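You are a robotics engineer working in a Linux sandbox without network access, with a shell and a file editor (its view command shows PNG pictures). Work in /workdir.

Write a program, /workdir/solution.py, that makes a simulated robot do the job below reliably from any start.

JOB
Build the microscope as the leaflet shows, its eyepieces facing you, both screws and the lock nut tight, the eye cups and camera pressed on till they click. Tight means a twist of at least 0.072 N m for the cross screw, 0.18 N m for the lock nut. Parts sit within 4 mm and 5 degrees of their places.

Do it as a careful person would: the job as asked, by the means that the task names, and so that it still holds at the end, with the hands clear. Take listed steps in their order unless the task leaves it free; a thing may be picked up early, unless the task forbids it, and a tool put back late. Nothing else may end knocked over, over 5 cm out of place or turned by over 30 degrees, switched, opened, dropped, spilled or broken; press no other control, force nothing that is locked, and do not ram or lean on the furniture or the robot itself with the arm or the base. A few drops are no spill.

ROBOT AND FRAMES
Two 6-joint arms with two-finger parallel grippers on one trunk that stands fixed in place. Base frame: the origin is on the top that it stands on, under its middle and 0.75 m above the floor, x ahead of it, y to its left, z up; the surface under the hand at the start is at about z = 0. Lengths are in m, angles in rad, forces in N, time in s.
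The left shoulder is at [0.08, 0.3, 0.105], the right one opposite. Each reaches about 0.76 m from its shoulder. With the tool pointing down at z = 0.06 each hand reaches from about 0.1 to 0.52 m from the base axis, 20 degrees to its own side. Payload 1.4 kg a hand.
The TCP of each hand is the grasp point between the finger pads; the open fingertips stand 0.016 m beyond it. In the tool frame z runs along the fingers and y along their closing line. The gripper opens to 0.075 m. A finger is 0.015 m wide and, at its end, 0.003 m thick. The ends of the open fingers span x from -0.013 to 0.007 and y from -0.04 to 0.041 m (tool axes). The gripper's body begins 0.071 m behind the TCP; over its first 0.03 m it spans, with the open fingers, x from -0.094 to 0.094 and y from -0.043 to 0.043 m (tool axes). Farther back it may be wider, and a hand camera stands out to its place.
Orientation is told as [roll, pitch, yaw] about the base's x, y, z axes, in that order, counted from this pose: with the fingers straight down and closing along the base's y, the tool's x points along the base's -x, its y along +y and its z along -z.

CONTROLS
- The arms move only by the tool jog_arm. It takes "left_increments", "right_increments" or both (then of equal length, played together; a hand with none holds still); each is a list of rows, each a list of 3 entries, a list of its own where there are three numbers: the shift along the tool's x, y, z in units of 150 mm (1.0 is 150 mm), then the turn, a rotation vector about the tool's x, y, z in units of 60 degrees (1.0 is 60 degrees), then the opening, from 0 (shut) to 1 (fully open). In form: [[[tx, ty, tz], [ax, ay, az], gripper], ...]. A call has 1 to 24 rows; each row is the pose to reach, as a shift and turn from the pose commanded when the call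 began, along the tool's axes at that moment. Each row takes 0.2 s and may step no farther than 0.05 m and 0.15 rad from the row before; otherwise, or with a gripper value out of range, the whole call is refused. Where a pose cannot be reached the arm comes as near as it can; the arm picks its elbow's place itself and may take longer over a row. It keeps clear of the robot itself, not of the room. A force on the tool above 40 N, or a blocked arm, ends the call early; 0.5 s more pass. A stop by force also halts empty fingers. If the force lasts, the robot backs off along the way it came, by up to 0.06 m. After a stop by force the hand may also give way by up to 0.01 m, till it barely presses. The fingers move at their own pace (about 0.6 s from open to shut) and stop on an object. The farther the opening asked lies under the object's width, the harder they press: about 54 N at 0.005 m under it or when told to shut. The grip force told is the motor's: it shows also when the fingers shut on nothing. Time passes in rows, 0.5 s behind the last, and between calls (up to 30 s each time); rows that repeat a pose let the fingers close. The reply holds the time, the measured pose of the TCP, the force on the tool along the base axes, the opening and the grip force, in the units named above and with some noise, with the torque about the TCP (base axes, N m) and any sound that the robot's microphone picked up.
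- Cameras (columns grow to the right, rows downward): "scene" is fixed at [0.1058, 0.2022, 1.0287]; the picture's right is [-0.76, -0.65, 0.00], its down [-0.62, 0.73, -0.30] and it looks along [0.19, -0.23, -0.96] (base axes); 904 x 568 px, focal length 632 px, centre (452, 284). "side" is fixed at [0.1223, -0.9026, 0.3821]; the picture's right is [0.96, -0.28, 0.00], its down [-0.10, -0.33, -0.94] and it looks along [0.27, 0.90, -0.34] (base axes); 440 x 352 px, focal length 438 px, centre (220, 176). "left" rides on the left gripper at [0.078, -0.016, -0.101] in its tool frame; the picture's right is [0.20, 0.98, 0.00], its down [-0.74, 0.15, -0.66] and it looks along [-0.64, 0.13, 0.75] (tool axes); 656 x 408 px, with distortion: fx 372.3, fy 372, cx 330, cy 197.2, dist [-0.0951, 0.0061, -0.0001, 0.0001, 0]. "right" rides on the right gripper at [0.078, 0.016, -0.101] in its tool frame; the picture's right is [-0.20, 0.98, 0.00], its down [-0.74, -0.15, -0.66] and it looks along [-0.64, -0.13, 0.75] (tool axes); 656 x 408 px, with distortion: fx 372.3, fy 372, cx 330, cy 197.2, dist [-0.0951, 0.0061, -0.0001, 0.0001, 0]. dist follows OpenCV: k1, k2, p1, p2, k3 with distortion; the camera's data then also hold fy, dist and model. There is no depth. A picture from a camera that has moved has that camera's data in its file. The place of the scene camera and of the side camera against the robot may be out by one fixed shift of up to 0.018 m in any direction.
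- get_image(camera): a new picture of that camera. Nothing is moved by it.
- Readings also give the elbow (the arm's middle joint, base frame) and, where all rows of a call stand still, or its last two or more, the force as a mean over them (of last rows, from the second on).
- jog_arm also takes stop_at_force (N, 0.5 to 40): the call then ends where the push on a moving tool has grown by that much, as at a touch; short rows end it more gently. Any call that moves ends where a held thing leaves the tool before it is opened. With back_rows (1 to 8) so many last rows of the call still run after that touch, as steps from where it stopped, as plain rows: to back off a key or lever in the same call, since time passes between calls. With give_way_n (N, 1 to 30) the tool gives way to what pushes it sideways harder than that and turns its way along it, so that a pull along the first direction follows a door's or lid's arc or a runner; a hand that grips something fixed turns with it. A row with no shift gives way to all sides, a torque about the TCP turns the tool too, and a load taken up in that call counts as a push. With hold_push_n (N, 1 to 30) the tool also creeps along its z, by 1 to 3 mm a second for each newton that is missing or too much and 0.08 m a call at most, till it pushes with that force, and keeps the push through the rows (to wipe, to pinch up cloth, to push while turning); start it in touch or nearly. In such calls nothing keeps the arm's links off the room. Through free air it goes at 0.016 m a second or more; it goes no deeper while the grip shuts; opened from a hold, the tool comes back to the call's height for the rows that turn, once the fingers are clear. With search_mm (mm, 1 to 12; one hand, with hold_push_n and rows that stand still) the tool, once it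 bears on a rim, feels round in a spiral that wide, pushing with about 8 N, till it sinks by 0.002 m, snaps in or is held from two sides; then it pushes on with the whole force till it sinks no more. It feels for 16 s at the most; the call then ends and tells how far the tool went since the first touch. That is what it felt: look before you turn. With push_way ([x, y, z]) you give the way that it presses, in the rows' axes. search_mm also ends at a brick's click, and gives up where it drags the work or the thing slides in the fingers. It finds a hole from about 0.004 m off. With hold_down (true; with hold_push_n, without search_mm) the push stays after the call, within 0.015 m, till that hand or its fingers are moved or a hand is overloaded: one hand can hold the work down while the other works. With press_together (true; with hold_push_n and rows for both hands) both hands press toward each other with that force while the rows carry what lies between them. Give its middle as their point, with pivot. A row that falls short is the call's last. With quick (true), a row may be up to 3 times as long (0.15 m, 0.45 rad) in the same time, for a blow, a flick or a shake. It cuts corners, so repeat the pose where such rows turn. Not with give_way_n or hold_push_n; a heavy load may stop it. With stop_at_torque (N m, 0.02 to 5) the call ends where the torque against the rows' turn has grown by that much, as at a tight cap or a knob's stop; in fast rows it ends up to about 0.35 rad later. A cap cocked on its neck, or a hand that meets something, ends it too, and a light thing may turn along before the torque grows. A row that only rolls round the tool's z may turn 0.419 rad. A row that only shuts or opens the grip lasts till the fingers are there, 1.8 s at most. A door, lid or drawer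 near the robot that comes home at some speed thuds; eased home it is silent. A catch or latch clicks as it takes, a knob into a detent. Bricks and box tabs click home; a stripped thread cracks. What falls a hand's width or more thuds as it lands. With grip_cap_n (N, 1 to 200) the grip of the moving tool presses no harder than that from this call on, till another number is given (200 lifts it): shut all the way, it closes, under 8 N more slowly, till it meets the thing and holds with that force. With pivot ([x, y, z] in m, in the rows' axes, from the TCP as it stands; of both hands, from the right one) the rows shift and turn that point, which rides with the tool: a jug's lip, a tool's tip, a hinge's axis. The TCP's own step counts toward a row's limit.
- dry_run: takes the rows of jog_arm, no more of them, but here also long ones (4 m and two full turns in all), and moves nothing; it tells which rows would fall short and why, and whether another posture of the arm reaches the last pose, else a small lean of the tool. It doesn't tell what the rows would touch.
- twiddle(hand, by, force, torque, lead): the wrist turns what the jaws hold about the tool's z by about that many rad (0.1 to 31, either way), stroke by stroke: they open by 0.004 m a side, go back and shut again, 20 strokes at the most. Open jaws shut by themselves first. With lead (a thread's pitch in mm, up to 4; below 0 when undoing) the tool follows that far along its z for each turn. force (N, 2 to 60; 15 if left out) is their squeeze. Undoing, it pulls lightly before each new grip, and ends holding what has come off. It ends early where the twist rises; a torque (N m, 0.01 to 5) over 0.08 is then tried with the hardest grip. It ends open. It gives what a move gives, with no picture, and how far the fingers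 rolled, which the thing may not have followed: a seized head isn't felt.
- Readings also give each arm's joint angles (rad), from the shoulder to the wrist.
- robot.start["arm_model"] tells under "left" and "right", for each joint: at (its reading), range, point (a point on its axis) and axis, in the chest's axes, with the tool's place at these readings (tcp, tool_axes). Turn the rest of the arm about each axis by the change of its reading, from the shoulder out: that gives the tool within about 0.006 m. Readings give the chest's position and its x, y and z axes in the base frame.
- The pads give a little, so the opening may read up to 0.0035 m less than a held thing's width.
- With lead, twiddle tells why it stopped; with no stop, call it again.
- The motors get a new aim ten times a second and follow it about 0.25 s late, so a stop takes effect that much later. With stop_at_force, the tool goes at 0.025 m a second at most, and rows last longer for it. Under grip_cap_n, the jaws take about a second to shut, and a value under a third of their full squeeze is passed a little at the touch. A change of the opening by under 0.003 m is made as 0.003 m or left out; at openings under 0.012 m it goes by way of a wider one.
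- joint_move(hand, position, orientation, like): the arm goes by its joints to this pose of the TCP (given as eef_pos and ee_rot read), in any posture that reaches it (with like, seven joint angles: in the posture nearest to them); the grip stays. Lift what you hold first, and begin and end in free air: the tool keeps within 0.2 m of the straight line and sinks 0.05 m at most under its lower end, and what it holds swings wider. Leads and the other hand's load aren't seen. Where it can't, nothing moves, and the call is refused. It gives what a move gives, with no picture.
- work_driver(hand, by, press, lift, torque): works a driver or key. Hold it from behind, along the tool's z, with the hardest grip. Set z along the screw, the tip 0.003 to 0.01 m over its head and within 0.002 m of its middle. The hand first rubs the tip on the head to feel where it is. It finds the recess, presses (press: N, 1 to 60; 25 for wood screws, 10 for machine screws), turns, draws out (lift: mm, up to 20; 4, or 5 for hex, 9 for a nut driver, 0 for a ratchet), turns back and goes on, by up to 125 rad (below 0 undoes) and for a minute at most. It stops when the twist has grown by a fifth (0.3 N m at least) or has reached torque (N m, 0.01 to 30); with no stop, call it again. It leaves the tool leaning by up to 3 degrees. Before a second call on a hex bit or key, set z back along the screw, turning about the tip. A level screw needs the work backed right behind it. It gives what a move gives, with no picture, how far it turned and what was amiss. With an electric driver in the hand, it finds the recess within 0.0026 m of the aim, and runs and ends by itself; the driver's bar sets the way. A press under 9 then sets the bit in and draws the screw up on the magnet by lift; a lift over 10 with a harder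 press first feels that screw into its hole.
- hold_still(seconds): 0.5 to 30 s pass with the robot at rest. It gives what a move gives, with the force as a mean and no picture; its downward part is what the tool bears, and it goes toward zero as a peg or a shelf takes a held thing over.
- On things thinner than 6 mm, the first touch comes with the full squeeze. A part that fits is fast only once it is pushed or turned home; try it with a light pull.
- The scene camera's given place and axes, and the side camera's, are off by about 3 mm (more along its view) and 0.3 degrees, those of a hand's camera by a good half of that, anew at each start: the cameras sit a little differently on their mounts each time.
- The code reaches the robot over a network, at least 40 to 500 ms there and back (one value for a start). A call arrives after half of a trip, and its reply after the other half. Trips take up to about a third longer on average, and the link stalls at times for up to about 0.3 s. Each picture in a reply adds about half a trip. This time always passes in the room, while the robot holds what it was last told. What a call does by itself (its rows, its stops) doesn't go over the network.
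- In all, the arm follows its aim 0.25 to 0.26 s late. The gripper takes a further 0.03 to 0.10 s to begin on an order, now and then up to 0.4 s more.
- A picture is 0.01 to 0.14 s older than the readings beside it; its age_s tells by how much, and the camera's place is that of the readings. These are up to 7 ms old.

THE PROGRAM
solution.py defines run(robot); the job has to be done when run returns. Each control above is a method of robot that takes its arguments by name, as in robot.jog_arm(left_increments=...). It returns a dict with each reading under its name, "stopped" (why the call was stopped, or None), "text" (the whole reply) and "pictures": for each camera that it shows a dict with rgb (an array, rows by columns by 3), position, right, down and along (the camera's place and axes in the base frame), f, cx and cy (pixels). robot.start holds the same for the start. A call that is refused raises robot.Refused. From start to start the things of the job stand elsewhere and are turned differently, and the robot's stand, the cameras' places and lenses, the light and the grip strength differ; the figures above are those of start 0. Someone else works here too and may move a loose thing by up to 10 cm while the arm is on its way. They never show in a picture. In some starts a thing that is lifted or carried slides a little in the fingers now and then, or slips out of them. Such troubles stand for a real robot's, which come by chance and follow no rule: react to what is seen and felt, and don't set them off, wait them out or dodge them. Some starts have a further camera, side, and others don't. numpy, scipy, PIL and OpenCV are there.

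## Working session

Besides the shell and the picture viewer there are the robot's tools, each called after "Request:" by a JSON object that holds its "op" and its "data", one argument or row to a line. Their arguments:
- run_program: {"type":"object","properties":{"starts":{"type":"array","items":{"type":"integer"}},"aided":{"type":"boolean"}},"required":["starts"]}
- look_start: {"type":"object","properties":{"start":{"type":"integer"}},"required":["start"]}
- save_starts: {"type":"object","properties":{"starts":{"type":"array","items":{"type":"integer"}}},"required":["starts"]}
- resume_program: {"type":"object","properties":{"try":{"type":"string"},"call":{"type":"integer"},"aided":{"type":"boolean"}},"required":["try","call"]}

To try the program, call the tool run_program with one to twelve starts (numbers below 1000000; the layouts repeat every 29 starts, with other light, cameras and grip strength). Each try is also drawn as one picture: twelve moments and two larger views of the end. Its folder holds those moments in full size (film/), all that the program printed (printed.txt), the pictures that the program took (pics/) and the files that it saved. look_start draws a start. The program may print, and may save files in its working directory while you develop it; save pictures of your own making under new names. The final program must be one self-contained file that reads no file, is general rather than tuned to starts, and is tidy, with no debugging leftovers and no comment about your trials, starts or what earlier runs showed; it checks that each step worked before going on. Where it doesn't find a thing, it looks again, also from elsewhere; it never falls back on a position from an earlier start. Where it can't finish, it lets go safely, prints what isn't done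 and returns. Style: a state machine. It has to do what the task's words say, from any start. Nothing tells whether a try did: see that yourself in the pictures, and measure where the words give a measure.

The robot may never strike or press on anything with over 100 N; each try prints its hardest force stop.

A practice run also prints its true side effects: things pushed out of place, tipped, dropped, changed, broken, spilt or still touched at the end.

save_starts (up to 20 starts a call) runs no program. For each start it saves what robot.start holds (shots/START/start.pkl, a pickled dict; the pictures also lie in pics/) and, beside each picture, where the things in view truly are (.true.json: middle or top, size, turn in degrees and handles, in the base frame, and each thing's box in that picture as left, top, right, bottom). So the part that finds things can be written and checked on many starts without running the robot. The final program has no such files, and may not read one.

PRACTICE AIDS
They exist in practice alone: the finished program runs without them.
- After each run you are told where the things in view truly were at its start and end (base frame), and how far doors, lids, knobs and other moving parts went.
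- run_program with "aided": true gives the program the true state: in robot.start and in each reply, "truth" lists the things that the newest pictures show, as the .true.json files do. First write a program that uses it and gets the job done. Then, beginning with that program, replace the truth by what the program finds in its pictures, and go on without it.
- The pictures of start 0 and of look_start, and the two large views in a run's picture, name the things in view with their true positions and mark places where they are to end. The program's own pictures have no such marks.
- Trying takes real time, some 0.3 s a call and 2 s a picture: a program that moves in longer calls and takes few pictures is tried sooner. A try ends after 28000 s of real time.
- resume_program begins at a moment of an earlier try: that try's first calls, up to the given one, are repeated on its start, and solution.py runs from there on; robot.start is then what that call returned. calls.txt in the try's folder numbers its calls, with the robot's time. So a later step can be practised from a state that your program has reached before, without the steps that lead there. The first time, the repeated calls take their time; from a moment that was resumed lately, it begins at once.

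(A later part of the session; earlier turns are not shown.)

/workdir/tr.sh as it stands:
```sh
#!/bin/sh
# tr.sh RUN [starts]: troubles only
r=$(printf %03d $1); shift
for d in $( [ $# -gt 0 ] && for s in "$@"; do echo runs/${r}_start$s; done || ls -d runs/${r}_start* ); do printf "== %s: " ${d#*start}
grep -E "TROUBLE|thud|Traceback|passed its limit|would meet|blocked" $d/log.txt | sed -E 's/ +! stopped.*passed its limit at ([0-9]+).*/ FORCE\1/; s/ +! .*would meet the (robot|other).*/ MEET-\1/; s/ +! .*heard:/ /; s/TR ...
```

```bash
cd /workdir && cat solution.py && cat build.py && ls src && grep -n "note(" src/*.py | grep -v "^\S*\s*note(" | head
```

```text
import sys; sys.path.insert(0,'/workdir')
from fixes import *
def run(robot): go(robot,None,99,None)
# concatenates src/*.py into final.py (and into solution.py with -s), without the development notes
import os,re,sys,ast,collections
HEAD='''"""Builds the bench microscope of the leaflet.

Every part is a small solid model whose edges are fitted to the pictures. One Kalman filter holds the
poses of the parts and the errors of the arms and cameras. A planner picks grips, regrips and paths
that are clear of everything known, and the state machine in Job takes the leaflet's steps in order:
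take a part, fit it, check it, tighten or press it, and recover when a check fails.
"""
'''
out=[]
for f in sorted(os.listdir('src')):
    if not f.endswith('.py'): continue
    s=open('src/'+f).read()
    s=re.sub(r'^from [a-z]_\w+ import \*\n','',s,flags=re.M)
    s=re.sub(r'^def (note|desc|checkpoint)\(.*\n(    .*\n)+\n*','',s,flags=re.M)
    s=re.sub(r'^ +(\w+ and )?(note|checkpoint)\(.*\n','',s,flags=re.M)
    out.append(s.strip('\n'))
text=HEAD+'\n\n\n'.join(out)+'\n'
tree=ast.parse(text); compile(text,'final.py','exec')
open('final.py','w').write(text)
if '-s' in sys.argv: open('solution.py','w').write(text)
words=collections.Counter(re.findall(r'\w+',text))
defined={n.name for n in ast.walk(tree) if isinstance(n,(ast.FunctionDef,ast.ClassDef))}|{n.id for n in ast.walk(tree) if isinstance(n,ast.Name) and isinstance(n.ctx,ast.Store)}|{n.attr for n in ast.walk(tree) if isinstance(n,ast.Attribute) and isinstance(n.ctx,ast.Store)}
print(text.count('\n'),'lines; used once:',[d for d in defined if words[d]==1],'; long lines:',sum(len(l)>150 for l in text.split('\n')), '; notes:',words['note'],words['desc'])
for fn in ast.walk(tree):
    if isinstance(fn,ast.FunctionDef):
        st={n.id for n in ast.walk(fn) if isinstance(n,ast.Name) and isinstance(n.ctx,ast.Store)}|{a.arg for a in fn.args.args}; ld={n.id for n in ast.walk(fn) if isinstance(n,ast.Name) and isinstance(n.ctx,ast.Load)}
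        if st-ld-{'_','self'}: print('unused in',fn.name,st-ld-{'_','self'})
__pycache__
a_geom.py
b_shape.py
c_parts.py
d_picture.py
e_kin.py
f_belief.py
g_world.py
h_find.py
h_space.py
i_plan.py
j_arm.py
k_hands.py
l_fit.py
m_turn.py
n_base.py
o_job.py
src/h_find.py:211:                other > 1 and note("    rest", X[2, :3], other)
src/h_find.py:270:        found and note("   patch", middle.round(), size * 1000, scale * 1000, *["%s %.2f" % (f[2].name, f[0]) for f in found])
```

```bash
cd /workdir && sed -n 205,214p src/h_find.py && sed -i '/other > 1 and note(/d' src/h_find.py && sed -n 203,214p src/h_find.py && python3 build.py && awk 'length>150' final.py && grep -n "def clear_points" -A12 final.py
```

```text
        """The best of a pose and of the other ways in which a fallen part may lie there."""
        middle, axis = apply(T, kind.shape.centre), T[:3, 2] if abs(T[2, 2]) < 0.9 else T[:3, 0]
        for rest in kind.rests:
            yaws = range(0, 360, 90) if kind.has_heading(rest) else (0,)
            for X in (kind.laid(rest, middle, math.atan2(axis[1], axis[0]) + yaw * DEG) for yaw in yaws):
                other, X = self.confirm(kind, X, 3 * MM, 6)
                other > 1 and note("    rest", X[2, :3], other)
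                worth, T = max((worth, T), (other, X), key=lambda option: option[0])
        return worth, T


    def best_rest(self, kind, T, worth):
        """The best of a pose and of the other ways in which a fallen part may lie there."""
        middle, axis = apply(T, kind.shape.centre), T[:3, 2] if abs(T[2, 2]) < 0.9 else T[:3, 0]
        for rest in kind.rests:
            yaws = range(0, 360, 90) if kind.has_heading(rest) else (0,)
            for X in (kind.laid(rest, middle, math.atan2(axis[1], axis[0]) + yaw * DEG) for yaw in yaws):
                other, X = self.confirm(kind, X, 3 * MM, 6)
                worth, T = max((worth, T), (other, X), key=lambda option: option[0])
        return worth, T

    def review_rest(self, thing):
3480 lines; used once: [] ; long lines: 2 ; notes: 0 0
unused in clear_points {'y'}
unused in transfer {'grips', 'spots'}
            T = min(poses, key=lambda T: self.picture.sample(self.picture.image, self.picture.project(apply(self.back @ T, [(0.018, 0, 0.011)]))).sum())
        balls = np.vstack([self.swept(self.poses)] + [tool.balls(tool.rough_joints(T @ held), self.stance.opening) for T in self.poses[:self.count:2]])
1210:    def clear_points(self, radius):
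1211-        x, y, _ = self.points.T
1212-        return self.points[(self.spacing(self.smoothness > 0).ravel() > radius) & (x > 0.05) & (x < 0.62)][::3]
1213-
1214-    def shun(self, point):
1215-        self.smoothness[(np.linalg.norm(self.points[:, :2] - point[:2], axis=1) < 0.02).reshape(self.SIZE)] = -3
1216-
1217-
1218-class World:
1219-    def __init__(self, start):
1220-        self.belief = Belief()
1221-        self.tools = {hand: Tool(self.belief, hand, inverse(hand, told_pose(start, hand))) for hand in HANDS}
1222-        self.cameras = {hand: tool.camera for hand, tool in self.tools.items()}
```

Request:
{"op": "run_program", "data": {
  "starts": [59,61,62,68,70,73,74,77,80,65,79,81],
  "aided": true
}}

```text
start 59: the program ran to its end; ended at 2675 s after 1469 calls; force stops 0; side effects: none; picture: runs/080_start59/film.png
truly, at the start (base frame, m): microscope base middle [0.361, -0.376, 0.015], turned -92.0 degrees; stage disc middle [0.166, -0.244, 0.004], turned 85.0 degrees; stage clip middle [0.087, -0.442, 0.009], turned -126.0 degrees; stage clip middle [0.15, -0.45, 0.009], turned 165.0 degrees; upright column middle [0.607, -0.025, 0.089], turned -122.0 degrees; long spacer middle [0.137, -0.125, 0.035], turned 121.0 degrees; ring lamp middle [0.422, -0.201, 0.01], turned 177.0 degrees; short spacer middle [0.478, -0.041, 0.01], turned 79.0 degrees; focus arm middle [0.253, -0.194, 0.025], turned -179.0 degrees; zoom barrel middle [0.471, -0.511, 0.051], turned 90.0 degrees; binocular head middle [0.546, -0.698, 0.031], turned 175.0 degrees; eyepiece middle [0.214, -0.631, 0.022], turned -93.0 degrees; eyepiece middle [0.41, -0.546, 0.022], turned -99.0 degrees; camera tube middle [0.3, -0.55, 0.021], turned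 162.0 degrees; cross screw middle [0.517, -0.628, 0.004], turned 10.0 degrees; cross screw middle [0.31, -0.627, 0.004], turned 24.0 degrees
truly, at the end (base frame, m): microscope base middle [0.361, -0.376, 0.015], turned -92.0 degrees; stage disc middle [0.331, -0.375, 0.022], turned 83.0 degrees; stage clip middle [0.348, -0.409, 0.027], turned 115.0 degrees; stage clip middle [0.349, -0.342, 0.027], turned -120.0 degrees; upright column middle [0.421, -0.378, 0.107], turned 88.0 degrees; long spacer middle [0.421, -0.379, 0.061], turned 88.0 degrees; ring lamp middle [0.362, -0.377, 0.106], turned -92.0 degrees; short spacer middle [0.421, -0.379, 0.126], turned 88.0 degrees; focus arm middle [0.369, -0.377, 0.161], turned -92.0 degrees; zoom barrel middle [0.332, -0.376, 0.159], turned 87.0 degrees; binocular head middle [0.321, -0.376, 0.231], turned -91.0 degrees; eyepiece middle [0.287, -0.344, 0.253], turned -59.0 degrees; eyepiece middle [0.286, -0.406, 0.253], turned 104.0 degrees; camera tube middle [0.346, -0.376, 0.258], turned -170.0 degrees; cross screw middle [0.42, -0.41, 0.02], turned 172.0 degrees; cross screw middle [0.422, -0.346, 0.02], turned 70.0 degrees
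The microscope is built.

start 61: the program ran to its end; ended at 2177 s after 1267 calls; force stops 0; side effects: none; picture: runs/080_start61/film.png
truly, at the start (base frame, m): microscope base middle [0.388, -0.411, 0.015], turned -89.0 degrees; stage disc middle [0.17, -0.297, 0.004], turned 13.0 degrees; stage clip middle [0.16, -0.217, 0.009], turned -175.0 degrees; stage clip middle [0.248, -0.411, 0.009], turned -48.0 degrees; upright column middle [0.28, -0.13, 0.089], turned 171.0 degrees; long spacer middle [0.481, -0.148, 0.035], turned 158.0 degrees; ring lamp middle [0.392, -0.19, 0.01], turned 180.0 degrees; short spacer middle [0.307, -0.242, 0.01], turned 119.0 degrees; focus arm middle [0.366, -0.034, 0.025], turned 92.0 degrees; zoom barrel middle [0.451, -0.562, 0.051], turned 102.0 degrees; binocular head middle [0.459, -0.66, 0.031], turned -88.0 degrees; eyepiece middle [0.484, -0.263, 0.022], turned 35.0 degrees; eyepiece middle [0.244, -0.621, 0.022], turned 145.0 degrees; camera tube middle [0.329, -0.602, 0.021], turned 30.0 degrees; cross screw middle [0.309, -0.671, 0.004], turned -39.0 degrees; cross screw middle [0.377, -0.581, 0.004], turned 171.0 degrees
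truly, at the end (base frame, m): microscope base middle [0.388, -0.411, 0.015], turned -89.0 degrees; stage disc middle [0.358, -0.411, 0.022], turned 67.0 degrees; stage clip middle [0.376, -0.445, 0.027], turned 118.0 degrees; stage clip middle [0.375, -0.377, 0.027], turned -116.0 degrees; upright column middle [0.448, -0.41, 0.107], turned 91.0 degrees; long spacer middle [0.448, -0.41, 0.061], turned 90.0 degrees; ring lamp middle [0.389, -0.411, 0.106], turned -89.0 degrees; short spacer middle [0.448, -0.41, 0.126], turned 91.0 degrees; focus arm middle [0.396, -0.411, 0.161], turned -89.0 degrees; zoom barrel middle [0.359, -0.411, 0.159], turned 102.0 degrees; binocular head middle [0.349, -0.411, 0.231], turned -89.0 degrees; eyepiece middle [0.315, -0.443, 0.253], turned 8.0 degrees; eyepiece middle [0.313, -0.381, 0.253], turned 174.0 degrees; camera tube middle [0.374, -0.411, 0.258], turned 62.0 degrees; cross screw middle [0.449, -0.442, 0.02], turned -141.0 degrees; cross screw middle [0.448, -0.378, 0.02], turned 83.0 degrees
The microscope is built.

start 62: the program ran to its end; ended at 2602 s after 1530 calls; force stops 0; side effects: none; picture: runs/080_start62/film.png
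truly, at the start (base frame, m): microscope base middle [0.365, -0.095, 0.015], turned -91.0 degrees; stage disc middle [0.155, 0.11, 0.004], turned 94.0 degrees; stage clip middle [0.193, 0.0, 0.009], turned -21.0 degrees; stage clip middle [0.145, -0.111, 0.009], turned 16.0 degrees; upright column middle [0.489, 0.126, 0.089], turned 88.0 degrees; long spacer middle [0.64, 0.157, 0.035], turned 70.0 degrees; ring lamp middle [0.372, 0.089, 0.01], turned 176.0 degrees; short spacer middle [0.36, 0.221, 0.01], turned 125.0 degrees; focus arm middle [0.264, 0.225, 0.025], turned 178.0 degrees; zoom barrel middle [0.422, -0.247, 0.051], turned -51.0 degrees; binocular head middle [0.517, -0.391, 0.031], turned -51.0 degrees; eyepiece middle [0.218, -0.065, 0.022], turned 22.0 degrees; eyepiece middle [0.153, -0.228, 0.022], turned 8.0 degrees; camera tube middle [0.362, -0.33, 0.021], turned 101.0 degrees; cross screw middle [0.242, 0.019, 0.004], turned 48.0 degrees; cross screw middle [0.311, -0.277, 0.004], turned 161.0 degrees
truly, at the end (base frame, m): microscope base middle [0.365, -0.095, 0.015], turned -91.0 degrees; stage disc middle [0.335, -0.094, 0.022], turned 61.0 degrees; stage clip middle [0.353, -0.061, 0.027], turned -119.0 degrees; stage clip middle [0.352, -0.129, 0.027], turned 116.0 degrees; upright column middle [0.425, -0.097, 0.107], turned 89.0 degrees; long spacer middle [0.425, -0.097, 0.061], turned -91.0 degrees; ring lamp middle [0.366, -0.095, 0.106], turned -91.0 degrees; short spacer middle [0.425, -0.097, 0.126], turned -91.0 degrees; focus arm middle [0.373, -0.096, 0.161], turned -91.0 degrees; zoom barrel middle [0.336, -0.095, 0.159], turned -173.0 degrees; binocular head middle [0.325, -0.095, 0.231], turned -91.0 degrees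; eyepiece middle [0.291, -0.063, 0.253], turned 30.0 degrees; eyepiece middle [0.29, -0.125, 0.253], turned -63.0 degrees; camera tube middle [0.35, -0.095, 0.258], turned 145.0 degrees; cross screw middle [0.426, -0.064, 0.02], turned 100.0 degrees; lock nut middle [0.425, -0.097, 0.194], turned 162.0 degrees
The microscope is built.

start 68: the program ran to its end; ended at 2555 s after 1570 calls; force stops 0; side effects: none; picture: runs/080_start68/film.png
truly, at the start (base frame, m): microscope base middle [0.379, -0.302, 0.015], turned -102.0 degrees; stage disc middle [0.274, -0.125, 0.004], turned -115.0 degrees; stage clip middle [0.258, -0.022, 0.009], turned -4.0 degrees; stage clip middle [0.312, -0.009, 0.009], turned 49.0 degrees; upright column middle [0.492, -0.101, 0.089], turned 89.0 degrees; long spacer middle [0.461, 0.135, 0.035], turned -85.0 degrees; ring lamp middle [0.399, -0.079, 0.01], turned -177.0 degrees; short spacer middle [0.621, -0.029, 0.01], turned -143.0 degrees; focus arm middle [0.146, -0.076, 0.025], turned -171.0 degrees; zoom barrel middle [0.465, -0.477, 0.051], turned 140.0 degrees; binocular head middle [0.551, -0.605, 0.031], turned -117.0 degrees; eyepiece middle [0.23, -0.322, 0.022], turned 8.0 degrees; eyepiece middle [0.388, -0.498, 0.022], turned 157.0 degrees; camera tube middle [0.137, -0.372, 0.021], turned -89.0 degrees; cross screw middle [0.187, -0.369, 0.004], turned -124.0 degrees; cross screw middle [0.335, -0.563, 0.004], turned -13.0 degrees
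truly, at the end (base frame, m): microscope base middle [0.379, -0.302, 0.015], turned -102.0 degrees; stage disc middle [0.35, -0.296, 0.022], turned -143.0 degrees; stage clip middle [0.374, -0.267, 0.027], turned -129.0 degrees; stage clip middle [0.36, -0.333, 0.027], turned 107.0 degrees; upright column middle [0.438, -0.314, 0.107], turned 78.0 degrees; long spacer middle [0.438, -0.315, 0.061], turned -102.0 degrees; ring lamp middle [0.38, -0.302, 0.106], turned -102.0 degrees; short spacer middle [0.438, -0.315, 0.126], turned -102.0 degrees; focus arm middle [0.387, -0.304, 0.161], turned -102.0 degrees; zoom barrel middle [0.35, -0.297, 0.159], turned 172.0 degrees; binocular head middle [0.34, -0.294, 0.231], turned -102.0 degrees; eyepiece middle [0.3, -0.317, 0.253], turned -2.0 degrees; eyepiece middle [0.313, -0.257, 0.253], turned -145.0 degrees; camera tube middle [0.365, -0.299, 0.258], turned -22.0 degrees; lock nut middle [0.438, -0.314, 0.194], turned -108.0 degrees; eye cup middle [0.284, -0.314, 0.268], turned 39.0 degrees
The microscope is built.

start 70: the program ran to its end; ended at 2977 s after 1527 calls; force stops 0; side effects: none; picture: runs/080_start70/film.png
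truly, at the start (base frame, m): microscope base middle [0.345, -0.391, 0.015], turned -99.0 degrees; stage disc middle [0.106, -0.448, 0.004], turned -25.0 degrees; stage clip middle [0.38, -0.553, 0.009], turned -147.0 degrees; stage clip middle [0.128, -0.177, 0.009], turned 116.0 degrees; upright column middle [0.551, -0.082, 0.089], turned 99.0 degrees; long spacer middle [0.574, 0.018, 0.035], turned -173.0 degrees; ring lamp middle [0.401, -0.177, 0.01], turned -173.0 degrees; short spacer middle [0.222, -0.057, 0.01], turned 115.0 degrees; focus arm middle [0.298, -0.099, 0.025], turned 178.0 degrees; zoom barrel middle [0.477, -0.53, 0.051], turned -90.0 degrees; binocular head middle [0.463, -0.642, 0.031], turned -91.0 degrees; eyepiece middle [0.162, -0.523, 0.022], turned 102.0 degrees; eyepiece middle [0.128, -0.645, 0.022], turned 101.0 degrees; camera tube middle [0.199, -0.684, 0.021], turned -73.0 degrees; cross screw middle [0.325, -0.527, 0.004], turned -146.0 degrees; lock nut middle [0.492, -0.171, 0.009], turned 169.0 degrees
truly, at the end (base frame, m): microscope base middle [0.345, -0.391, 0.015], turned -99.0 degrees; stage disc middle [0.316, -0.386, 0.022], turned 40.0 degrees; stage clip middle [0.328, -0.422, 0.027], turned 108.0 degrees; stage clip middle [0.338, -0.356, 0.027], turned -126.0 degrees; upright column middle [0.404, -0.4, 0.107], turned -99.0 degrees; long spacer middle [0.404, -0.4, 0.061], turned -99.0 degrees; ring lamp middle [0.345, -0.391, 0.106], turned -99.0 degrees; short spacer middle [0.404, -0.4, 0.126], turned 81.0 degrees; focus arm middle [0.352, -0.392, 0.161], turned -99.0 degrees; zoom barrel middle [0.316, -0.386, 0.159], turned -81.0 degrees; binocular head middle [0.305, -0.384, 0.231], turned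 -97.0 degrees; eyepiece middle [0.274, -0.349, 0.253], turned -172.0 degrees; eyepiece middle [0.267, -0.411, 0.253], turned -140.0 degrees; camera tube middle [0.329, -0.387, 0.258], turned -23.0 degrees; cross screw middle [0.399, -0.431, 0.02], turned -105.0 degrees; cross screw middle [0.409, -0.368, 0.02], turned 38.0 degrees
The microscope is built.

start 73: the program ran to its end; ended at 2239 s after 1400 calls; force stops 0; side effects: none; picture: runs/080_start73/film.png
truly, at the start (base frame, m): microscope base middle [0.362, -0.39, 0.015], turned -90.0 degrees; stage disc middle [0.169, -0.223, 0.004], turned -6.0 degrees; stage clip middle [0.241, -0.266, 0.009], turned 95.0 degrees; stage clip middle [0.422, -0.289, 0.009], turned 179.0 degrees; upright column middle [0.496, -0.248, 0.089], turned -89.0 degrees; long spacer middle [0.537, -0.118, 0.035], turned -80.0 degrees; ring lamp middle [0.392, -0.19, 0.01], turned 180.0 degrees; short spacer middle [0.302, -0.107, 0.01], turned -156.0 degrees; focus arm middle [0.615, -0.002, 0.025], turned 114.0 degrees; zoom barrel middle [0.289, -0.545, 0.051], turned -176.0 degrees; binocular head middle [0.441, -0.653, 0.031], turned -108.0 degrees; eyepiece middle [0.435, -0.556, 0.022], turned 41.0 degrees; eyepiece middle [0.225, -0.399, 0.022], turned -27.0 degrees; camera tube middle [0.373, -0.549, 0.021], turned 35.0 degrees; cross screw middle [0.163, -0.633, 0.004], turned -32.0 degrees; cross screw middle [0.125, -0.538, 0.004], turned -175.0 degrees
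truly, at the end (base frame, m): microscope base middle [0.362, -0.39, 0.015], turned -90.0 degrees; stage disc middle [0.332, -0.39, 0.022], turned -22.0 degrees; stage clip middle [0.35, -0.356, 0.027], turned -117.0 degrees; stage clip middle [0.35, -0.423, 0.027], turned 118.0 degrees; upright column middle [0.422, -0.39, 0.107], turned 90.0 degrees; long spacer middle [0.422, -0.39, 0.061], turned -90.0 degrees; ring lamp middle [0.363, -0.39, 0.106], turned -90.0 degrees; short spacer middle [0.422, -0.39, 0.126], turned 90.0 degrees; focus arm middle [0.37, -0.39, 0.161], turned -90.0 degrees; zoom barrel middle [0.333, -0.39, 0.159], turned -144.0 degrees; binocular head middle [0.322, -0.39, 0.231], turned -89.0 degrees; eyepiece middle [0.287, -0.36, 0.253], turned -116.0 degrees; eyepiece middle [0.288, -0.422, 0.253], turned 114.0 degrees; camera tube middle [0.347, -0.39, 0.258], turned 5.0 degrees; lock nut middle [0.422, -0.39, 0.194], turned 58.0 degrees; eye cup middle [0.272, -0.36, 0.268], turned -30.0 degrees
The microscope is built.

start 74: the program ran to its end; ended at 2357 s after 1408 calls; force stops 0; side effects: none; picture: runs/080_start74/film.png
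truly, at the start (base frame, m): microscope base middle [0.341, -0.09, 0.015], turned -97.0 degrees; stage disc middle [0.2, 0.103, 0.004], turned 178.0 degrees; stage clip middle [0.271, 0.041, 0.009], turned 20.0 degrees; stage clip middle [0.504, -0.025, 0.009], turned 105.0 degrees; upright column middle [0.164, -0.005, 0.089], turned 101.0 degrees; long spacer middle [0.532, 0.234, 0.035], turned -99.0 degrees; ring lamp middle [0.413, 0.108, 0.01], turned -167.0 degrees; short spacer middle [0.544, 0.327, 0.01], turned 94.0 degrees; focus arm middle [0.295, 0.23, 0.025], turned -177.0 degrees; zoom barrel middle [0.477, -0.23, 0.051], turned -90.0 degrees; binocular head middle [0.469, -0.331, 0.031], turned -93.0 degrees; eyepiece middle [0.199, -0.382, 0.022], turned -24.0 degrees; eyepiece middle [0.497, -0.15, 0.022], turned -106.0 degrees; camera tube middle [0.379, -0.374, 0.021], turned -136.0 degrees; cross screw middle [0.118, -0.133, 0.004], turned -41.0 degrees; cross screw middle [0.299, -0.347, 0.004], turned 65.0 degrees
truly, at the end (base frame, m): microscope base middle [0.343, -0.089, 0.015], turned -97.0 degrees; stage disc middle [0.313, -0.086, 0.022], turned -159.0 degrees; stage clip middle [0.334, -0.055, 0.027], turned -124.0 degrees; upright column middle [0.403, -0.096, 0.107], turned 83.0 degrees; long spacer middle [0.403, -0.096, 0.061], turned -97.0 degrees; ring lamp middle [0.344, -0.089, 0.106], turned -97.0 degrees; short spacer middle [0.403, -0.096, 0.126], turned 83.0 degrees; focus arm middle [0.351, -0.09, 0.161], turned -97.0 degrees; zoom barrel middle [0.314, -0.086, 0.159], turned -67.0 degrees; binocular head middle [0.304, -0.084, 0.231], turned -98.0 degrees; eyepiece middle [0.265, -0.111, 0.253], turned -71.0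 degrees; eyepiece middle [0.273, -0.049, 0.253], turned -62.0 degrees; camera tube middle [0.328, -0.087, 0.258], turned -84.0 degrees; cross screw middle [0.399, -0.128, 0.02], turned -111.0 degrees; cross screw middle [0.406, -0.065, 0.02], turned 21.0 degrees; lock nut middle [0.403, -0.096, 0.194], turned 21.0 degrees
The microscope is built.

start 77: the program ran to its end; ended at 2341 s after 1393 calls; force stops 0; side effects: none; picture: runs/080_start77/film.png
truly, at the start (base frame, m): microscope base middle [0.379, -0.497, 0.015], turned -88.0 degrees; stage disc middle [0.2, -0.353, 0.004], turned -74.0 degrees; stage clip middle [0.237, -0.453, 0.009], turned -88.0 degrees; stage clip middle [0.279, -0.644, 0.009], turned -20.0 degrees; upright column middle [0.491, -0.337, 0.089], turned -89.0 degrees; long spacer middle [0.595, -0.181, 0.035], turned -44.0 degrees; ring lamp middle [0.4, -0.246, 0.01], turned -175.0 degrees; short spacer middle [0.439, -0.122, 0.01], turned -116.0 degrees; focus arm middle [0.227, -0.128, 0.025], turned 87.0 degrees; zoom barrel middle [0.226, -0.758, 0.051], turned 79.0 degrees; binocular head middle [0.47, -0.733, 0.031], turned -97.0 degrees; eyepiece middle [0.317, -0.713, 0.022], turned 139.0 degrees; eyepiece middle [0.488, -0.619, 0.022], turned -92.0 degrees; camera tube middle [0.562, -0.756, 0.021], turned 148.0 degrees; cross screw middle [0.35, -0.792, 0.004], turned 50.0 degrees; cross screw middle [0.361, -0.372, 0.004], turned 153.0 degrees
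truly, at the end (base frame, m): microscope base middle [0.379, -0.497, 0.015], turned -88.0 degrees; stage disc middle [0.349, -0.498, 0.022], turned -57.0 degrees; stage clip middle [0.368, -0.531, 0.027], turned 120.0 degrees; stage clip middle [0.366, -0.464, 0.027], turned -115.0 degrees; upright column middle [0.44, -0.495, 0.107], turned 92.0 degrees; long spacer middle [0.44, -0.496, 0.061], turned -88.0 degrees; ring lamp middle [0.38, -0.498, 0.106], turned -88.0 degrees; short spacer middle [0.44, -0.496, 0.126], turned -88.0 degrees; focus arm middle [0.387, -0.497, 0.161], turned -88.0 degrees; zoom barrel middle [0.35, -0.498, 0.159], turned 126.0 degrees; binocular head middle [0.339, -0.499, 0.231], turned -89.0 degrees; eyepiece middle [0.305, -0.53, 0.253], turned 142.0 degrees; eyepiece middle [0.304, -0.469, 0.253], turned -67.0 degrees; camera tube middle [0.364, -0.498, 0.258], turned 135.0 degrees; cross screw middle [0.44, -0.527, 0.02], turned 171.0 degrees; lock nut middle [0.44, -0.495, 0.194], turned -178.0 degrees
The microscope is built.

start 80: the program ran to its end; ended at 2350 s after 1377 calls; force stops 0; side effects: none; picture: runs/080_start80/film.png
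truly, at the start (base frame, m): microscope base middle [0.397, -0.075, 0.015], turned -81.0 degrees; stage disc middle [0.255, 0.086, 0.004], turned -90.0 degrees; stage clip middle [0.102, 0.064, 0.009], turned 78.0 degrees; stage clip middle [0.35, -0.364, 0.009], turned -93.0 degrees; upright column middle [0.478, 0.104, 0.089], turned 98.0 degrees; long spacer middle [0.216, 0.179, 0.035], turned -141.0 degrees; ring lamp middle [0.392, 0.11, 0.01], turned 180.0 degrees; short spacer middle [0.416, 0.275, 0.01], turned 157.0 degrees; focus arm middle [0.305, 0.205, 0.025], turned 180.0 degrees; zoom barrel middle [0.425, -0.238, 0.051], turned 163.0 degrees; binocular head middle [0.578, -0.379, 0.031], turned 105.0 degrees; eyepiece middle [0.236, -0.093, 0.022], turned 127.0 degrees; eyepiece middle [0.414, -0.342, 0.022], turned -120.0 degrees; camera tube middle [0.355, -0.28, 0.021], turned 162.0 degrees; cross screw middle [0.35, -0.22, 0.004], turned -101.0 degrees; lock nut middle [0.108, -0.027, 0.009], turned 52.0 degrees
truly, at the end (base frame, m): microscope base middle [0.398, -0.075, 0.015], turned -81.0 degrees; stage disc middle [0.368, -0.08, 0.022], turned -97.0 degrees; stage clip middle [0.391, -0.11, 0.027], turned 127.0 degrees; stage clip middle [0.381, -0.044, 0.027], turned -109.0 degrees; upright column middle [0.458, -0.066, 0.107], turned 99.0 degrees; long spacer middle [0.458, -0.066, 0.061], turned -81.0 degrees; ring lamp middle [0.399, -0.075, 0.106], turned -81.0 degrees; short spacer middle [0.458, -0.066, 0.126], turned 99.0 degrees; focus arm middle [0.406, -0.074, 0.161], turned -81.0 degrees; zoom barrel middle [0.369, -0.079, 0.159], turned -174.0 degrees; binocular head middle [0.359, -0.081, 0.231], turned -82.0 degrees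; eyepiece middle [0.329, -0.116, 0.253], turned -26.0 degrees; eyepiece middle [0.32, -0.055, 0.253], turned -70.0 degrees; camera tube middle [0.384, -0.077, 0.258], turned -159.0 degrees; lock nut middle [0.458, -0.066, 0.194], turned -134.0 degrees; eye cup middle [0.314, -0.119, 0.268], turned -89.0 degrees
The microscope is built.

start 65: the program ran to its end; ended at 3233 s after 1835 calls; force stops 0; side effects: none; picture: runs/080_start65/film.png
truly, at the start (base frame, m): microscope base middle [0.399, -0.287, 0.015], turned -1.0 degrees; stage disc middle [0.187, -0.151, 0.004], turned -175.0 degrees; stage clip middle [0.263, -0.502, 0.009], turned 22.0 degrees; stage clip middle [0.264, -0.57, 0.009], turned 125.0 degrees; upright column middle [0.483, -0.125, 0.089], turned -108.0 degrees; long spacer middle [0.134, -0.029, 0.035], turned 86.0 degrees; ring lamp middle [0.491, 0.08, 0.01], turned -179.0 degrees; short spacer middle [0.625, 0.035, 0.01], turned 115.0 degrees; focus arm middle [0.326, -0.002, 0.025], turned -171.0 degrees; zoom barrel middle [0.483, -0.446, 0.051], turned 100.0 degrees; binocular head middle [0.428, -0.553, 0.031], turned 16.0 degrees; eyepiece middle [0.324, -0.133, 0.022], turned -114.0 degrees; eyepiece middle [0.335, -0.563, 0.022], turned 64.0 degrees; camera tube middle [0.279, -0.443, 0.021], turned 160.0 degrees; cross screw middle [0.217, -0.465, 0.004], turned 21.0 degrees; cross screw middle [0.426, -0.452, 0.004], turned -70.0 degrees
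truly, at the end (base frame, m): microscope base middle [0.372, -0.302, 0.015], turned -89.0 degrees; stage disc middle [0.342, -0.303, 0.022], turned 51.0 degrees; stage clip middle [0.359, -0.269, 0.027], turned -116.0 degrees; upright column middle [0.432, -0.301, 0.107], turned -89.0 degrees; long spacer middle [0.432, -0.301, 0.061], turned -89.0 degrees; ring lamp middle [0.373, -0.302, 0.106], turned -89.0 degrees; short spacer middle [0.432, -0.301, 0.126], turned 91.0 degrees; focus arm middle [0.38, -0.301, 0.161], turned -89.0 degrees; zoom barrel middle [0.343, -0.302, 0.159], turned 116.0 degrees; binocular head middle [0.332, -0.302, 0.231], turned -89.0 degrees; eyepiece middle [0.298, -0.333, 0.253], turned -152.0 degrees; eyepiece middle [0.297, -0.272, 0.253], turned 105.0 degrees; camera tube middle [0.357, -0.302, 0.258], turned 175.0 degrees; lock nut middle [0.432, -0.301, 0.194], turned 90.0 degrees; eye cup middle [0.281, -0.272, 0.268], turned 180.0 degrees; eye cup middle [0.283, -0.334, 0.268], turned -137.0 degrees
The microscope is built.

start 79: the program ran to its end; ended at 2300 s after 1493 calls; force stops 0; side effects: none; picture: runs/080_start79/film.png
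truly, at the start (base frame, m): microscope base middle [0.362, -0.39, 0.015], turned -90.0 degrees; stage disc middle [0.213, -0.428, 0.004], turned 92.0 degrees; stage clip middle [0.144, -0.378, 0.009], turned -113.0 degrees; stage clip middle [0.17, -0.154, 0.009], turned 177.0 degrees; upright column middle [0.486, -0.199, 0.089], turned -95.0 degrees; long spacer middle [0.241, -0.179, 0.035], turned 60.0 degrees; ring lamp middle [0.342, -0.207, 0.01], turned -170.0 degrees; short spacer middle [0.483, 0.01, 0.01], turned -48.0 degrees; focus arm middle [0.364, -0.031, 0.025], turned 86.0 degrees; zoom barrel middle [0.486, -0.59, 0.051], turned 98.0 degrees; binocular head middle [0.372, -0.645, 0.031], turned 65.0 degrees; eyepiece middle [0.119, -0.53, 0.022], turned 81.0 degrees; eyepiece middle [0.347, -0.54, 0.022], turned -27.0 degrees; camera tube middle [0.29, -0.515, 0.021], turned -34.0 degrees; cross screw middle [0.157, -0.274, 0.004], turned 154.0 degrees; lock nut middle [0.156, -0.228, 0.009], turned -32.0 degrees
truly, at the end (base frame, m): microscope base middle [0.362, -0.39, 0.015], turned -90.0 degrees; stage disc middle [0.332, -0.39, 0.022], turned 107.0 degrees; stage clip middle [0.349, -0.423, 0.027], turned 118.0 degrees; stage clip middle [0.35, -0.356, 0.027], turned -117.0 degrees; upright column middle [0.422, -0.39, 0.107], turned 90.0 degrees; long spacer middle [0.422, -0.39, 0.061], turned 90.0 degrees; ring lamp middle [0.363, -0.39, 0.106], turned -90.0 degrees; short spacer middle [0.422, -0.39, 0.126], turned -90.0 degrees; focus arm middle [0.37, -0.39, 0.161], turned -90.0 degrees; zoom barrel middle [0.333, -0.391, 0.159], turned 112.0 degrees; binocular head middle [0.322, -0.39, 0.231], turned -90.0 degrees; eyepiece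 middle [0.288, -0.359, 0.253], turned 169.0 degrees; eyepiece middle [0.288, -0.422, 0.253], turned -38.0 degrees; camera tube middle [0.347, -0.39, 0.258], turned -34.0 degrees; cross screw middle [0.422, -0.358, 0.02], turned 74.0 degrees; lock nut middle [0.422, -0.39, 0.194], turned 83.0 degrees
The microscope is built.

start 81: the program ran to its end; ended at 2691 s after 1564 calls; force stops 0; side effects: none; picture: runs/080_start81/film.png
truly, at the start (base frame, m): microscope base middle [0.392, -0.076, 0.015], turned 87.0 degrees; stage disc middle [0.161, -0.093, 0.004], turned 43.0 degrees; stage clip middle [0.417, 0.111, 0.009], turned 86.0 degrees; stage clip middle [0.145, -0.158, 0.009], turned -178.0 degrees; upright column middle [0.589, 0.196, 0.089], turned -180.0 degrees; long spacer middle [0.529, 0.317, 0.035], turned 148.0 degrees; ring lamp middle [0.31, 0.122, 0.01], turned 176.0 degrees; short spacer middle [0.498, 0.149, 0.01], turned -169.0 degrees; focus arm middle [0.302, 0.264, 0.025], turned -87.0 degrees; zoom barrel middle [0.464, -0.221, 0.051], turned -118.0 degrees; binocular head middle [0.579, -0.42, 0.031], turned 89.0 degrees; eyepiece middle [0.431, -0.394, 0.022], turned 89.0 degrees; eyepiece middle [0.285, -0.29, 0.022], turned -64.0 degrees; camera tube middle [0.225, -0.337, 0.021], turned -64.0 degrees; cross screw middle [0.235, 0.032, 0.004], turned -50.0 degrees; cross screw middle [0.241, -0.087, 0.004], turned 159.0 degrees
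truly, at the end (base frame, m): microscope base middle [0.364, -0.098, 0.015], turned -85.0 degrees; stage disc middle [0.334, -0.101, 0.022], turned -102.0 degrees; stage clip middle [0.349, -0.066, 0.027], turned -113.0 degrees; stage clip middle [0.355, -0.133, 0.027], turned 123.0 degrees; upright column middle [0.424, -0.093, 0.107], turned -85.0 degrees; long spacer middle [0.424, -0.093, 0.061], turned -85.0 degrees; ring lamp middle [0.365, -0.098, 0.106], turned -86.0 degrees; short spacer middle [0.424, -0.093, 0.126], turned -86.0 degrees; focus arm middle [0.372, -0.097, 0.161], turned -86.0 degrees; zoom barrel middle [0.335, -0.1, 0.159], turned 136.0 degrees; binocular head middle [0.324, -0.1, 0.231], turned -87.0 degrees; eyepiece middle [0.288, -0.071, 0.253], turned 162.0 degrees; eyepiece middle [0.291, -0.133, 0.253], turned -22.0 degrees; camera tube middle [0.349, -0.099, 0.258], turned -95.0 degrees; cross screw middle [0.421, -0.061, 0.02], turned 79.0 degrees; lock nut middle [0.424, -0.093, 0.194], turned 156.0 degrees
The microscope is built.
```

```bash
cd /workdir && ./tr.sh 80 | cut -c1-170; cp -r src /tmp/src_ctx17a
```

```text
== 59: 807 ring lamp is not home | 

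== 61: 35 stage disc LOST | 637 long spacer LOST | 

== 62: 646 ring lamp is not home | 777 ring lamp does not go in | 787 there is no way to get at the ring lamp | 892 hand does not come to the short spacer | 894 right arm

== 65: 426 eyepiece LOST | 512 screw LOST | 1568 camera tube does not go in | 1719 camera tube LOST | 

== 68: 129 short spacer has moved | 825 ring lamp is not home | 

== 70: 176 eye cup LOST | 261 hand does not come to the column | 1345 binocular head LOST | 

== 73: 127 hand does not come to the eye cup | 135 MEET-robot | 396 screw LOST | 672 long spacer has moved | 

== 74: 588 long spacer has moved | 700 ring lamp LOST | 

== 77: 1332 MEET-robot | 

== 79: 278 column has slid in the fingers | 542 screw LOST | 1363 eye cup LOST | 

== 80: 436 screw LOST | 

== 81: 74 zoom barrel LOST | 478 screw has moved | 498 screw LOST | 
```

```bash
cd /workdir && cat tr.sh lg.sh; ./lg.sh 80 170 62 600 900 | head -150
```

```text
#!/bin/sh
# tr.sh RUN [starts]: troubles only
r=$(printf %03d $1); shift
for d in $( [ $# -gt 0 ] && for s in "$@"; do echo runs/${r}_start$s; done || ls -d runs/${r}_start* ); do printf "== %s: " ${d#*start}
grep -E "TROUBLE|thud|Traceback|passed its limit|would meet|blocked" $d/log.txt | sed -E 's/ +! stopped.*passed its limit at ([0-9]+).*/ FORCE\1/; s/ +! .*would meet the (robot|other).*/ MEET-\1/; s/ +! .*heard:/ /; s/TROUBLE (the )?//; s/is not in its place/LOST/' | awk '{k=$0; sub(/^[0-9]+ +/,"",k); if(k!=p) printf "%s | ", $0; p=k}' | cut -c1-${W:-900}; echo; done
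#!/bin/sh
# lg.sh RUN [width] [start] [from call] [to call]: the log without look lines, strokes thinned
grep -v -e '  look' -e '   patch' -e '   review' -e 'next=take' -e 'next=set_down' -e 'next=fit' -e next=check -e next=accept -e next=recover -e '   leaflet' -e nudged -e '   T ' -e ' probe' -e 'held up' /workdir/runs/$(printf %03d $1)_start${3:-*}/log.txt | awk -v f=${4:-0} -v t=${5:-99999} '(($1+0>=f && $1+0<=t) || $1+0==0) && (!/  stroke/ || n++%15==0)' | sed 's/; the commanded pose is now the measured one//; s/== checkpoint/==/' | cut -c1-${2:-200}
611 grip ring lamp 0.0355 [-1.1 -0.0 -0.3|-0.2 0.1 0.2]
615 load ring lamp 0.9144 [1.1 0.0 0.2|0.3 -0.2 -0.1]
628 hover [0.1 -0.2 90.4|-0.2 -0.3 -0.1] [0.4 0.5 0.5|0.1 0.1 0.3] [1.6 1.6 -0.9]
630 seen [0.4 0.9 -6.2|0.0 -0.3 -0.2] [2.5 1.6 0.1] 84.75
632 slid [0.3 2.3 48.2|0.3 -0.5 0.6] [2.3 2.2 -0.2]
634 slid [0.4 0.9 21.2|0.4 -0.2 1.1] [0.4 -0.3 0]
636 slid [0.1 -1.7 -6.4|-1.5 0.3 0.6] [0.3 0.2 0.3]
642 result 0.6278 272.8 [5.6 0.4 0.0|0.7 -0.6 -2.9] [0.3 0.8 0.4|0.4 0.3 0.6]
646 result 0.7489 533.1 [6.1 0.3 0.6|1.0 -0.1 -3.5] [0.4 0.4 0.4|0.3 0.2 0.4]
646 TROUBLE the ring lamp is not home
646 == ring lamp next=plan t=1212 cpu=81
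646 == ring lamp next=fetch t=1212 cpu=81
646 errand ring lamp ring lamp False r c1.5 l45 w36 h3 z25 r c0.5 l45 w36 h-0 z25 [0.46 -0.25]
660 grip ring lamp 0.0368 [-0.2 4.3 -0.2|-1.3 0.4 0.6]
664 load ring lamp [-1.2 1.3 0.5|5.2 -1.6 7.0]
667 put ring lamp [-0.3 0.6 -0.3|0.0 0.1 -0.3]
671 == ring lamp next=plan t=1256 cpu=84
671 == ring lamp next=fetch t=1256 cpu=84
671 errand ring lamp ring lamp True r c0.6 l45 w36 h-0 z19 r c4.9 l45 w36 h-1 z19 b2.0 [0.42 -0.101]
682 grip ring lamp 0.0355 [-0.6 -0.4 -0.0|0.0 -0.2 0.4]
686 load ring lamp 0.8438 [1.4 -4.3 1.0|2.3 -4.2 2.2]
696 hover [0.0 0.4 90.2|0.3 -0.0 0.1] [0.3 0.5 0.8|0.2 0.2 0.3] [1.6 1.9 1.6]
698 seen [-0.8 3.5 1.6|1.9 0.7 0.1] [-2.9 0.8 10.5] 84.75
699 wiggled
700 seen [-1.3 7.4 2.3|2.5 0.6 0.0] [-4.7 -1.2 4] 84.75
701    ! the right tool went since the first touch: [-0.0085, 0.0021, -0.0008]
702 seen [-2.6 -1.8 1.8|4.1 0.2 -3.0] [0.9 -2.3 2] 84.75
722 hover [1.3 -1.6 90.1|-0.7 -0.0 -0.0] [0.5 0.8 2.8|0.7 0.3 1.2] [2.8 1 2.4]
724 seen [1.1 -0.0 0.6|1.1 0.7 -0.3] [-3 0.6 13] 84.75
725 wiggled
726 seen [0.9 2.7 0.9|1.6 0.8 -0.4] [-3.1 -0.8 9.3] 84.75
727    ! the right tool went since the first touch: [-0.003, -0.0042, -0.0062] / stopped in row 2 (right hand): it sank and bears again, or is held from two sides
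728 seen [5.8 0.5 -2.8|3.6 1.4 -3.0] [-2.2 -1.7 -1.9] 84.75
740 hover [0.9 0.1 90.0|-0.2 -0.0 -0.0] [0.4 0.9 4.0|0.9 0.3 1.6] [-2.3 -2.4 -3.7]
742 seen [-0.4 5.3 2.0|1.6 0.6 -0.3] [0 0.9 7] 84.75
743 wiggled
744 seen [-0.7 7.1 2.4|2.2 0.5 -0.3] [0.6 0.7 6.7] 84.75
745    ! the right tool went since the first touch: [-0.0031, 0.0019, -0.0006]
746 seen [-1.7 3.7 0.4|2.0 -1.1 -1.4] [-5.1 0.9 12.1] 84.75
759 hover [-1.2 -0.0 91.3|0.1 0.3 -0.2] [0.5 1.2 4.9|1.1 0.4 2.0] [-0.4 -1.7 -1.8]
761 seen [-1.6 4.1 2.8|2.0 1.0 -0.7] [-1.4 0.2 9.5] 84.75
762 wiggled
763 seen [-1.6 6.6 3.6|2.4 0.9 -1.0] [-3.6 -2.9 5] 84.75
764    ! the right tool went since the first touch: [0.0, 0.001, -0.0002]
765 seen [-2.6 6.1 2.4|3.4 0.1 -1.4] [-2.9 -1.4 7.1] 84.75
775 hover [-0.2 0.8 90.0|-0.2 -0.2 -0.3] [0.5 1.2 4.7|1.1 0.3 2.1] [2.6 3.7 5.8]
777 TROUBLE the ring lamp does not go in
780 load ring lamp [0.0 0.0 -0.0|0.0 -0.0 0.0]
783 put ring lamp [-0.8 -0.6 -0.1|-0.1 -0.1 -0.0]
787 == ring lamp next=plan t=1439 cpu=90
787 == ring lamp next=fetch t=1439 cpu=90
787 TROUBLE there is no way to get at the ring lamp
813 == ring lamp next=plan t=1508 cpu=93
813 == ring lamp next=fetch t=1508 cpu=93
813 errand ring lamp ring lamp True r c0.5 l45 w36 h3 z19 r c4.9 l45 w36 h-1 z19 b2.0 [0.421 -0.102]
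826 grip ring lamp 0.0355 [0.1 0.0 0.4|0.2 -0.1 -0.0]
830 load ring lamp 0.9096 [-0.1 -0.0 -0.3|-0.2 0.1 -0.0]
840 hover [0.1 0.1 90.8|0.1 0.0 -0.2] [0.3 0.6 0.6|0.2 0.2 0.3] [0.1 0.1 -1.3]
842 seen [0.6 1.5 -1.1|1.0 0.3 -0.4] [-2.5 3.3 8] 84.75
843 wiggled
844 seen [0.3 1.5 -5.8|0.1 0.2 -0.2] [2.7 1.3 -1] 84.75
846 slid [-0.0 0.7 48.5|-0.3 0.4 0.8] [3.9 2.5 1]
848 slid [-0.3 -1.7 20.4|-1.3 0.5 1.0] [2.6 3 0.5]
850 slid [-1.6 -6.8 -0.2|-3.0 1.3 1.4] [1 0.4 -0.3]
856 result 0.7874 297.5 [-0.1 0.3 0.0|0.5 -0.5 1.0] [0.3 0.7 0.3|0.4 0.3 0.6]
856 == short spacer next=plan t=1562 cpu=96
856 == short spacer next=fetch t=1562 cpu=96
856 errand short spacer short spacer False l c0.6 l0 w36 h-27 z22 l c0.7 l0 w36 h0 z22 [0.325 0.075]
867 grip short spacer 0.0349 [-0.2 -0.1 0.1|-0.1 0.0 0.2]
871 load short spacer [0.6 0.1 -0.1|-0.1 -0.2 -0.1]
872 put short spacer [-0.5 1.5 0.3|-0.1 -0.0 0.4]
876 == short spacer next=plan t=1597 cpu=98
876 == short spacer next=fetch t=1597 cpu=98
876 errand short spacer short spacer True r c0.8 l27 w32 h150^ z21 r c1.3 l27 w32 h87^ z21 b0.5 [0.42 -0.102]
885    ! right hand out of reach, approached as far as the arm can: row 1 (row 1: joint 4 at its end (1 is at the shoulder); short by 0.003 m and 0.017 rad)
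892 TROUBLE the hand does not come to the short spacer
892 == short spacer next=plan t=1626 cpu=99
892 == short spacer next=fetch t=1626 cpu=99
892 errand short spacer short spacer False l c0.6 l10 w32 h-30 z22 l c0.6 l10 w32 h0 z22 [0.35 0.06]
894    ! right hand out of reach, approached as far as the arm can: row 13 (row 13: joint 4 at its end (1 is at the shoulder); short by 0.011 m and 0.017 rad)
894 TROUBLE the right arm was stopped on its way
894 == short spacer next=plan t=1631 cpu=100
894 == short spacer next=fetch t=1631 cpu=100
894 errand short spacer short spacer True r c0.5 l27 w36 h60 z21 r c3.2 l27 w36 h-2 z21 b1.4 [0.42 -0.102]
897 TROUBLE the short spacer has moved
897 == short spacer next=plan t=1637 cpu=101
897 == short spacer next=fetch t=1637 cpu=101
897 errand short spacer short spacer True r c0.4 l27 w36 h55 z21 r c3.2 l27 w36 h-2 z21 b1.4 [0.42 -0.102]
```

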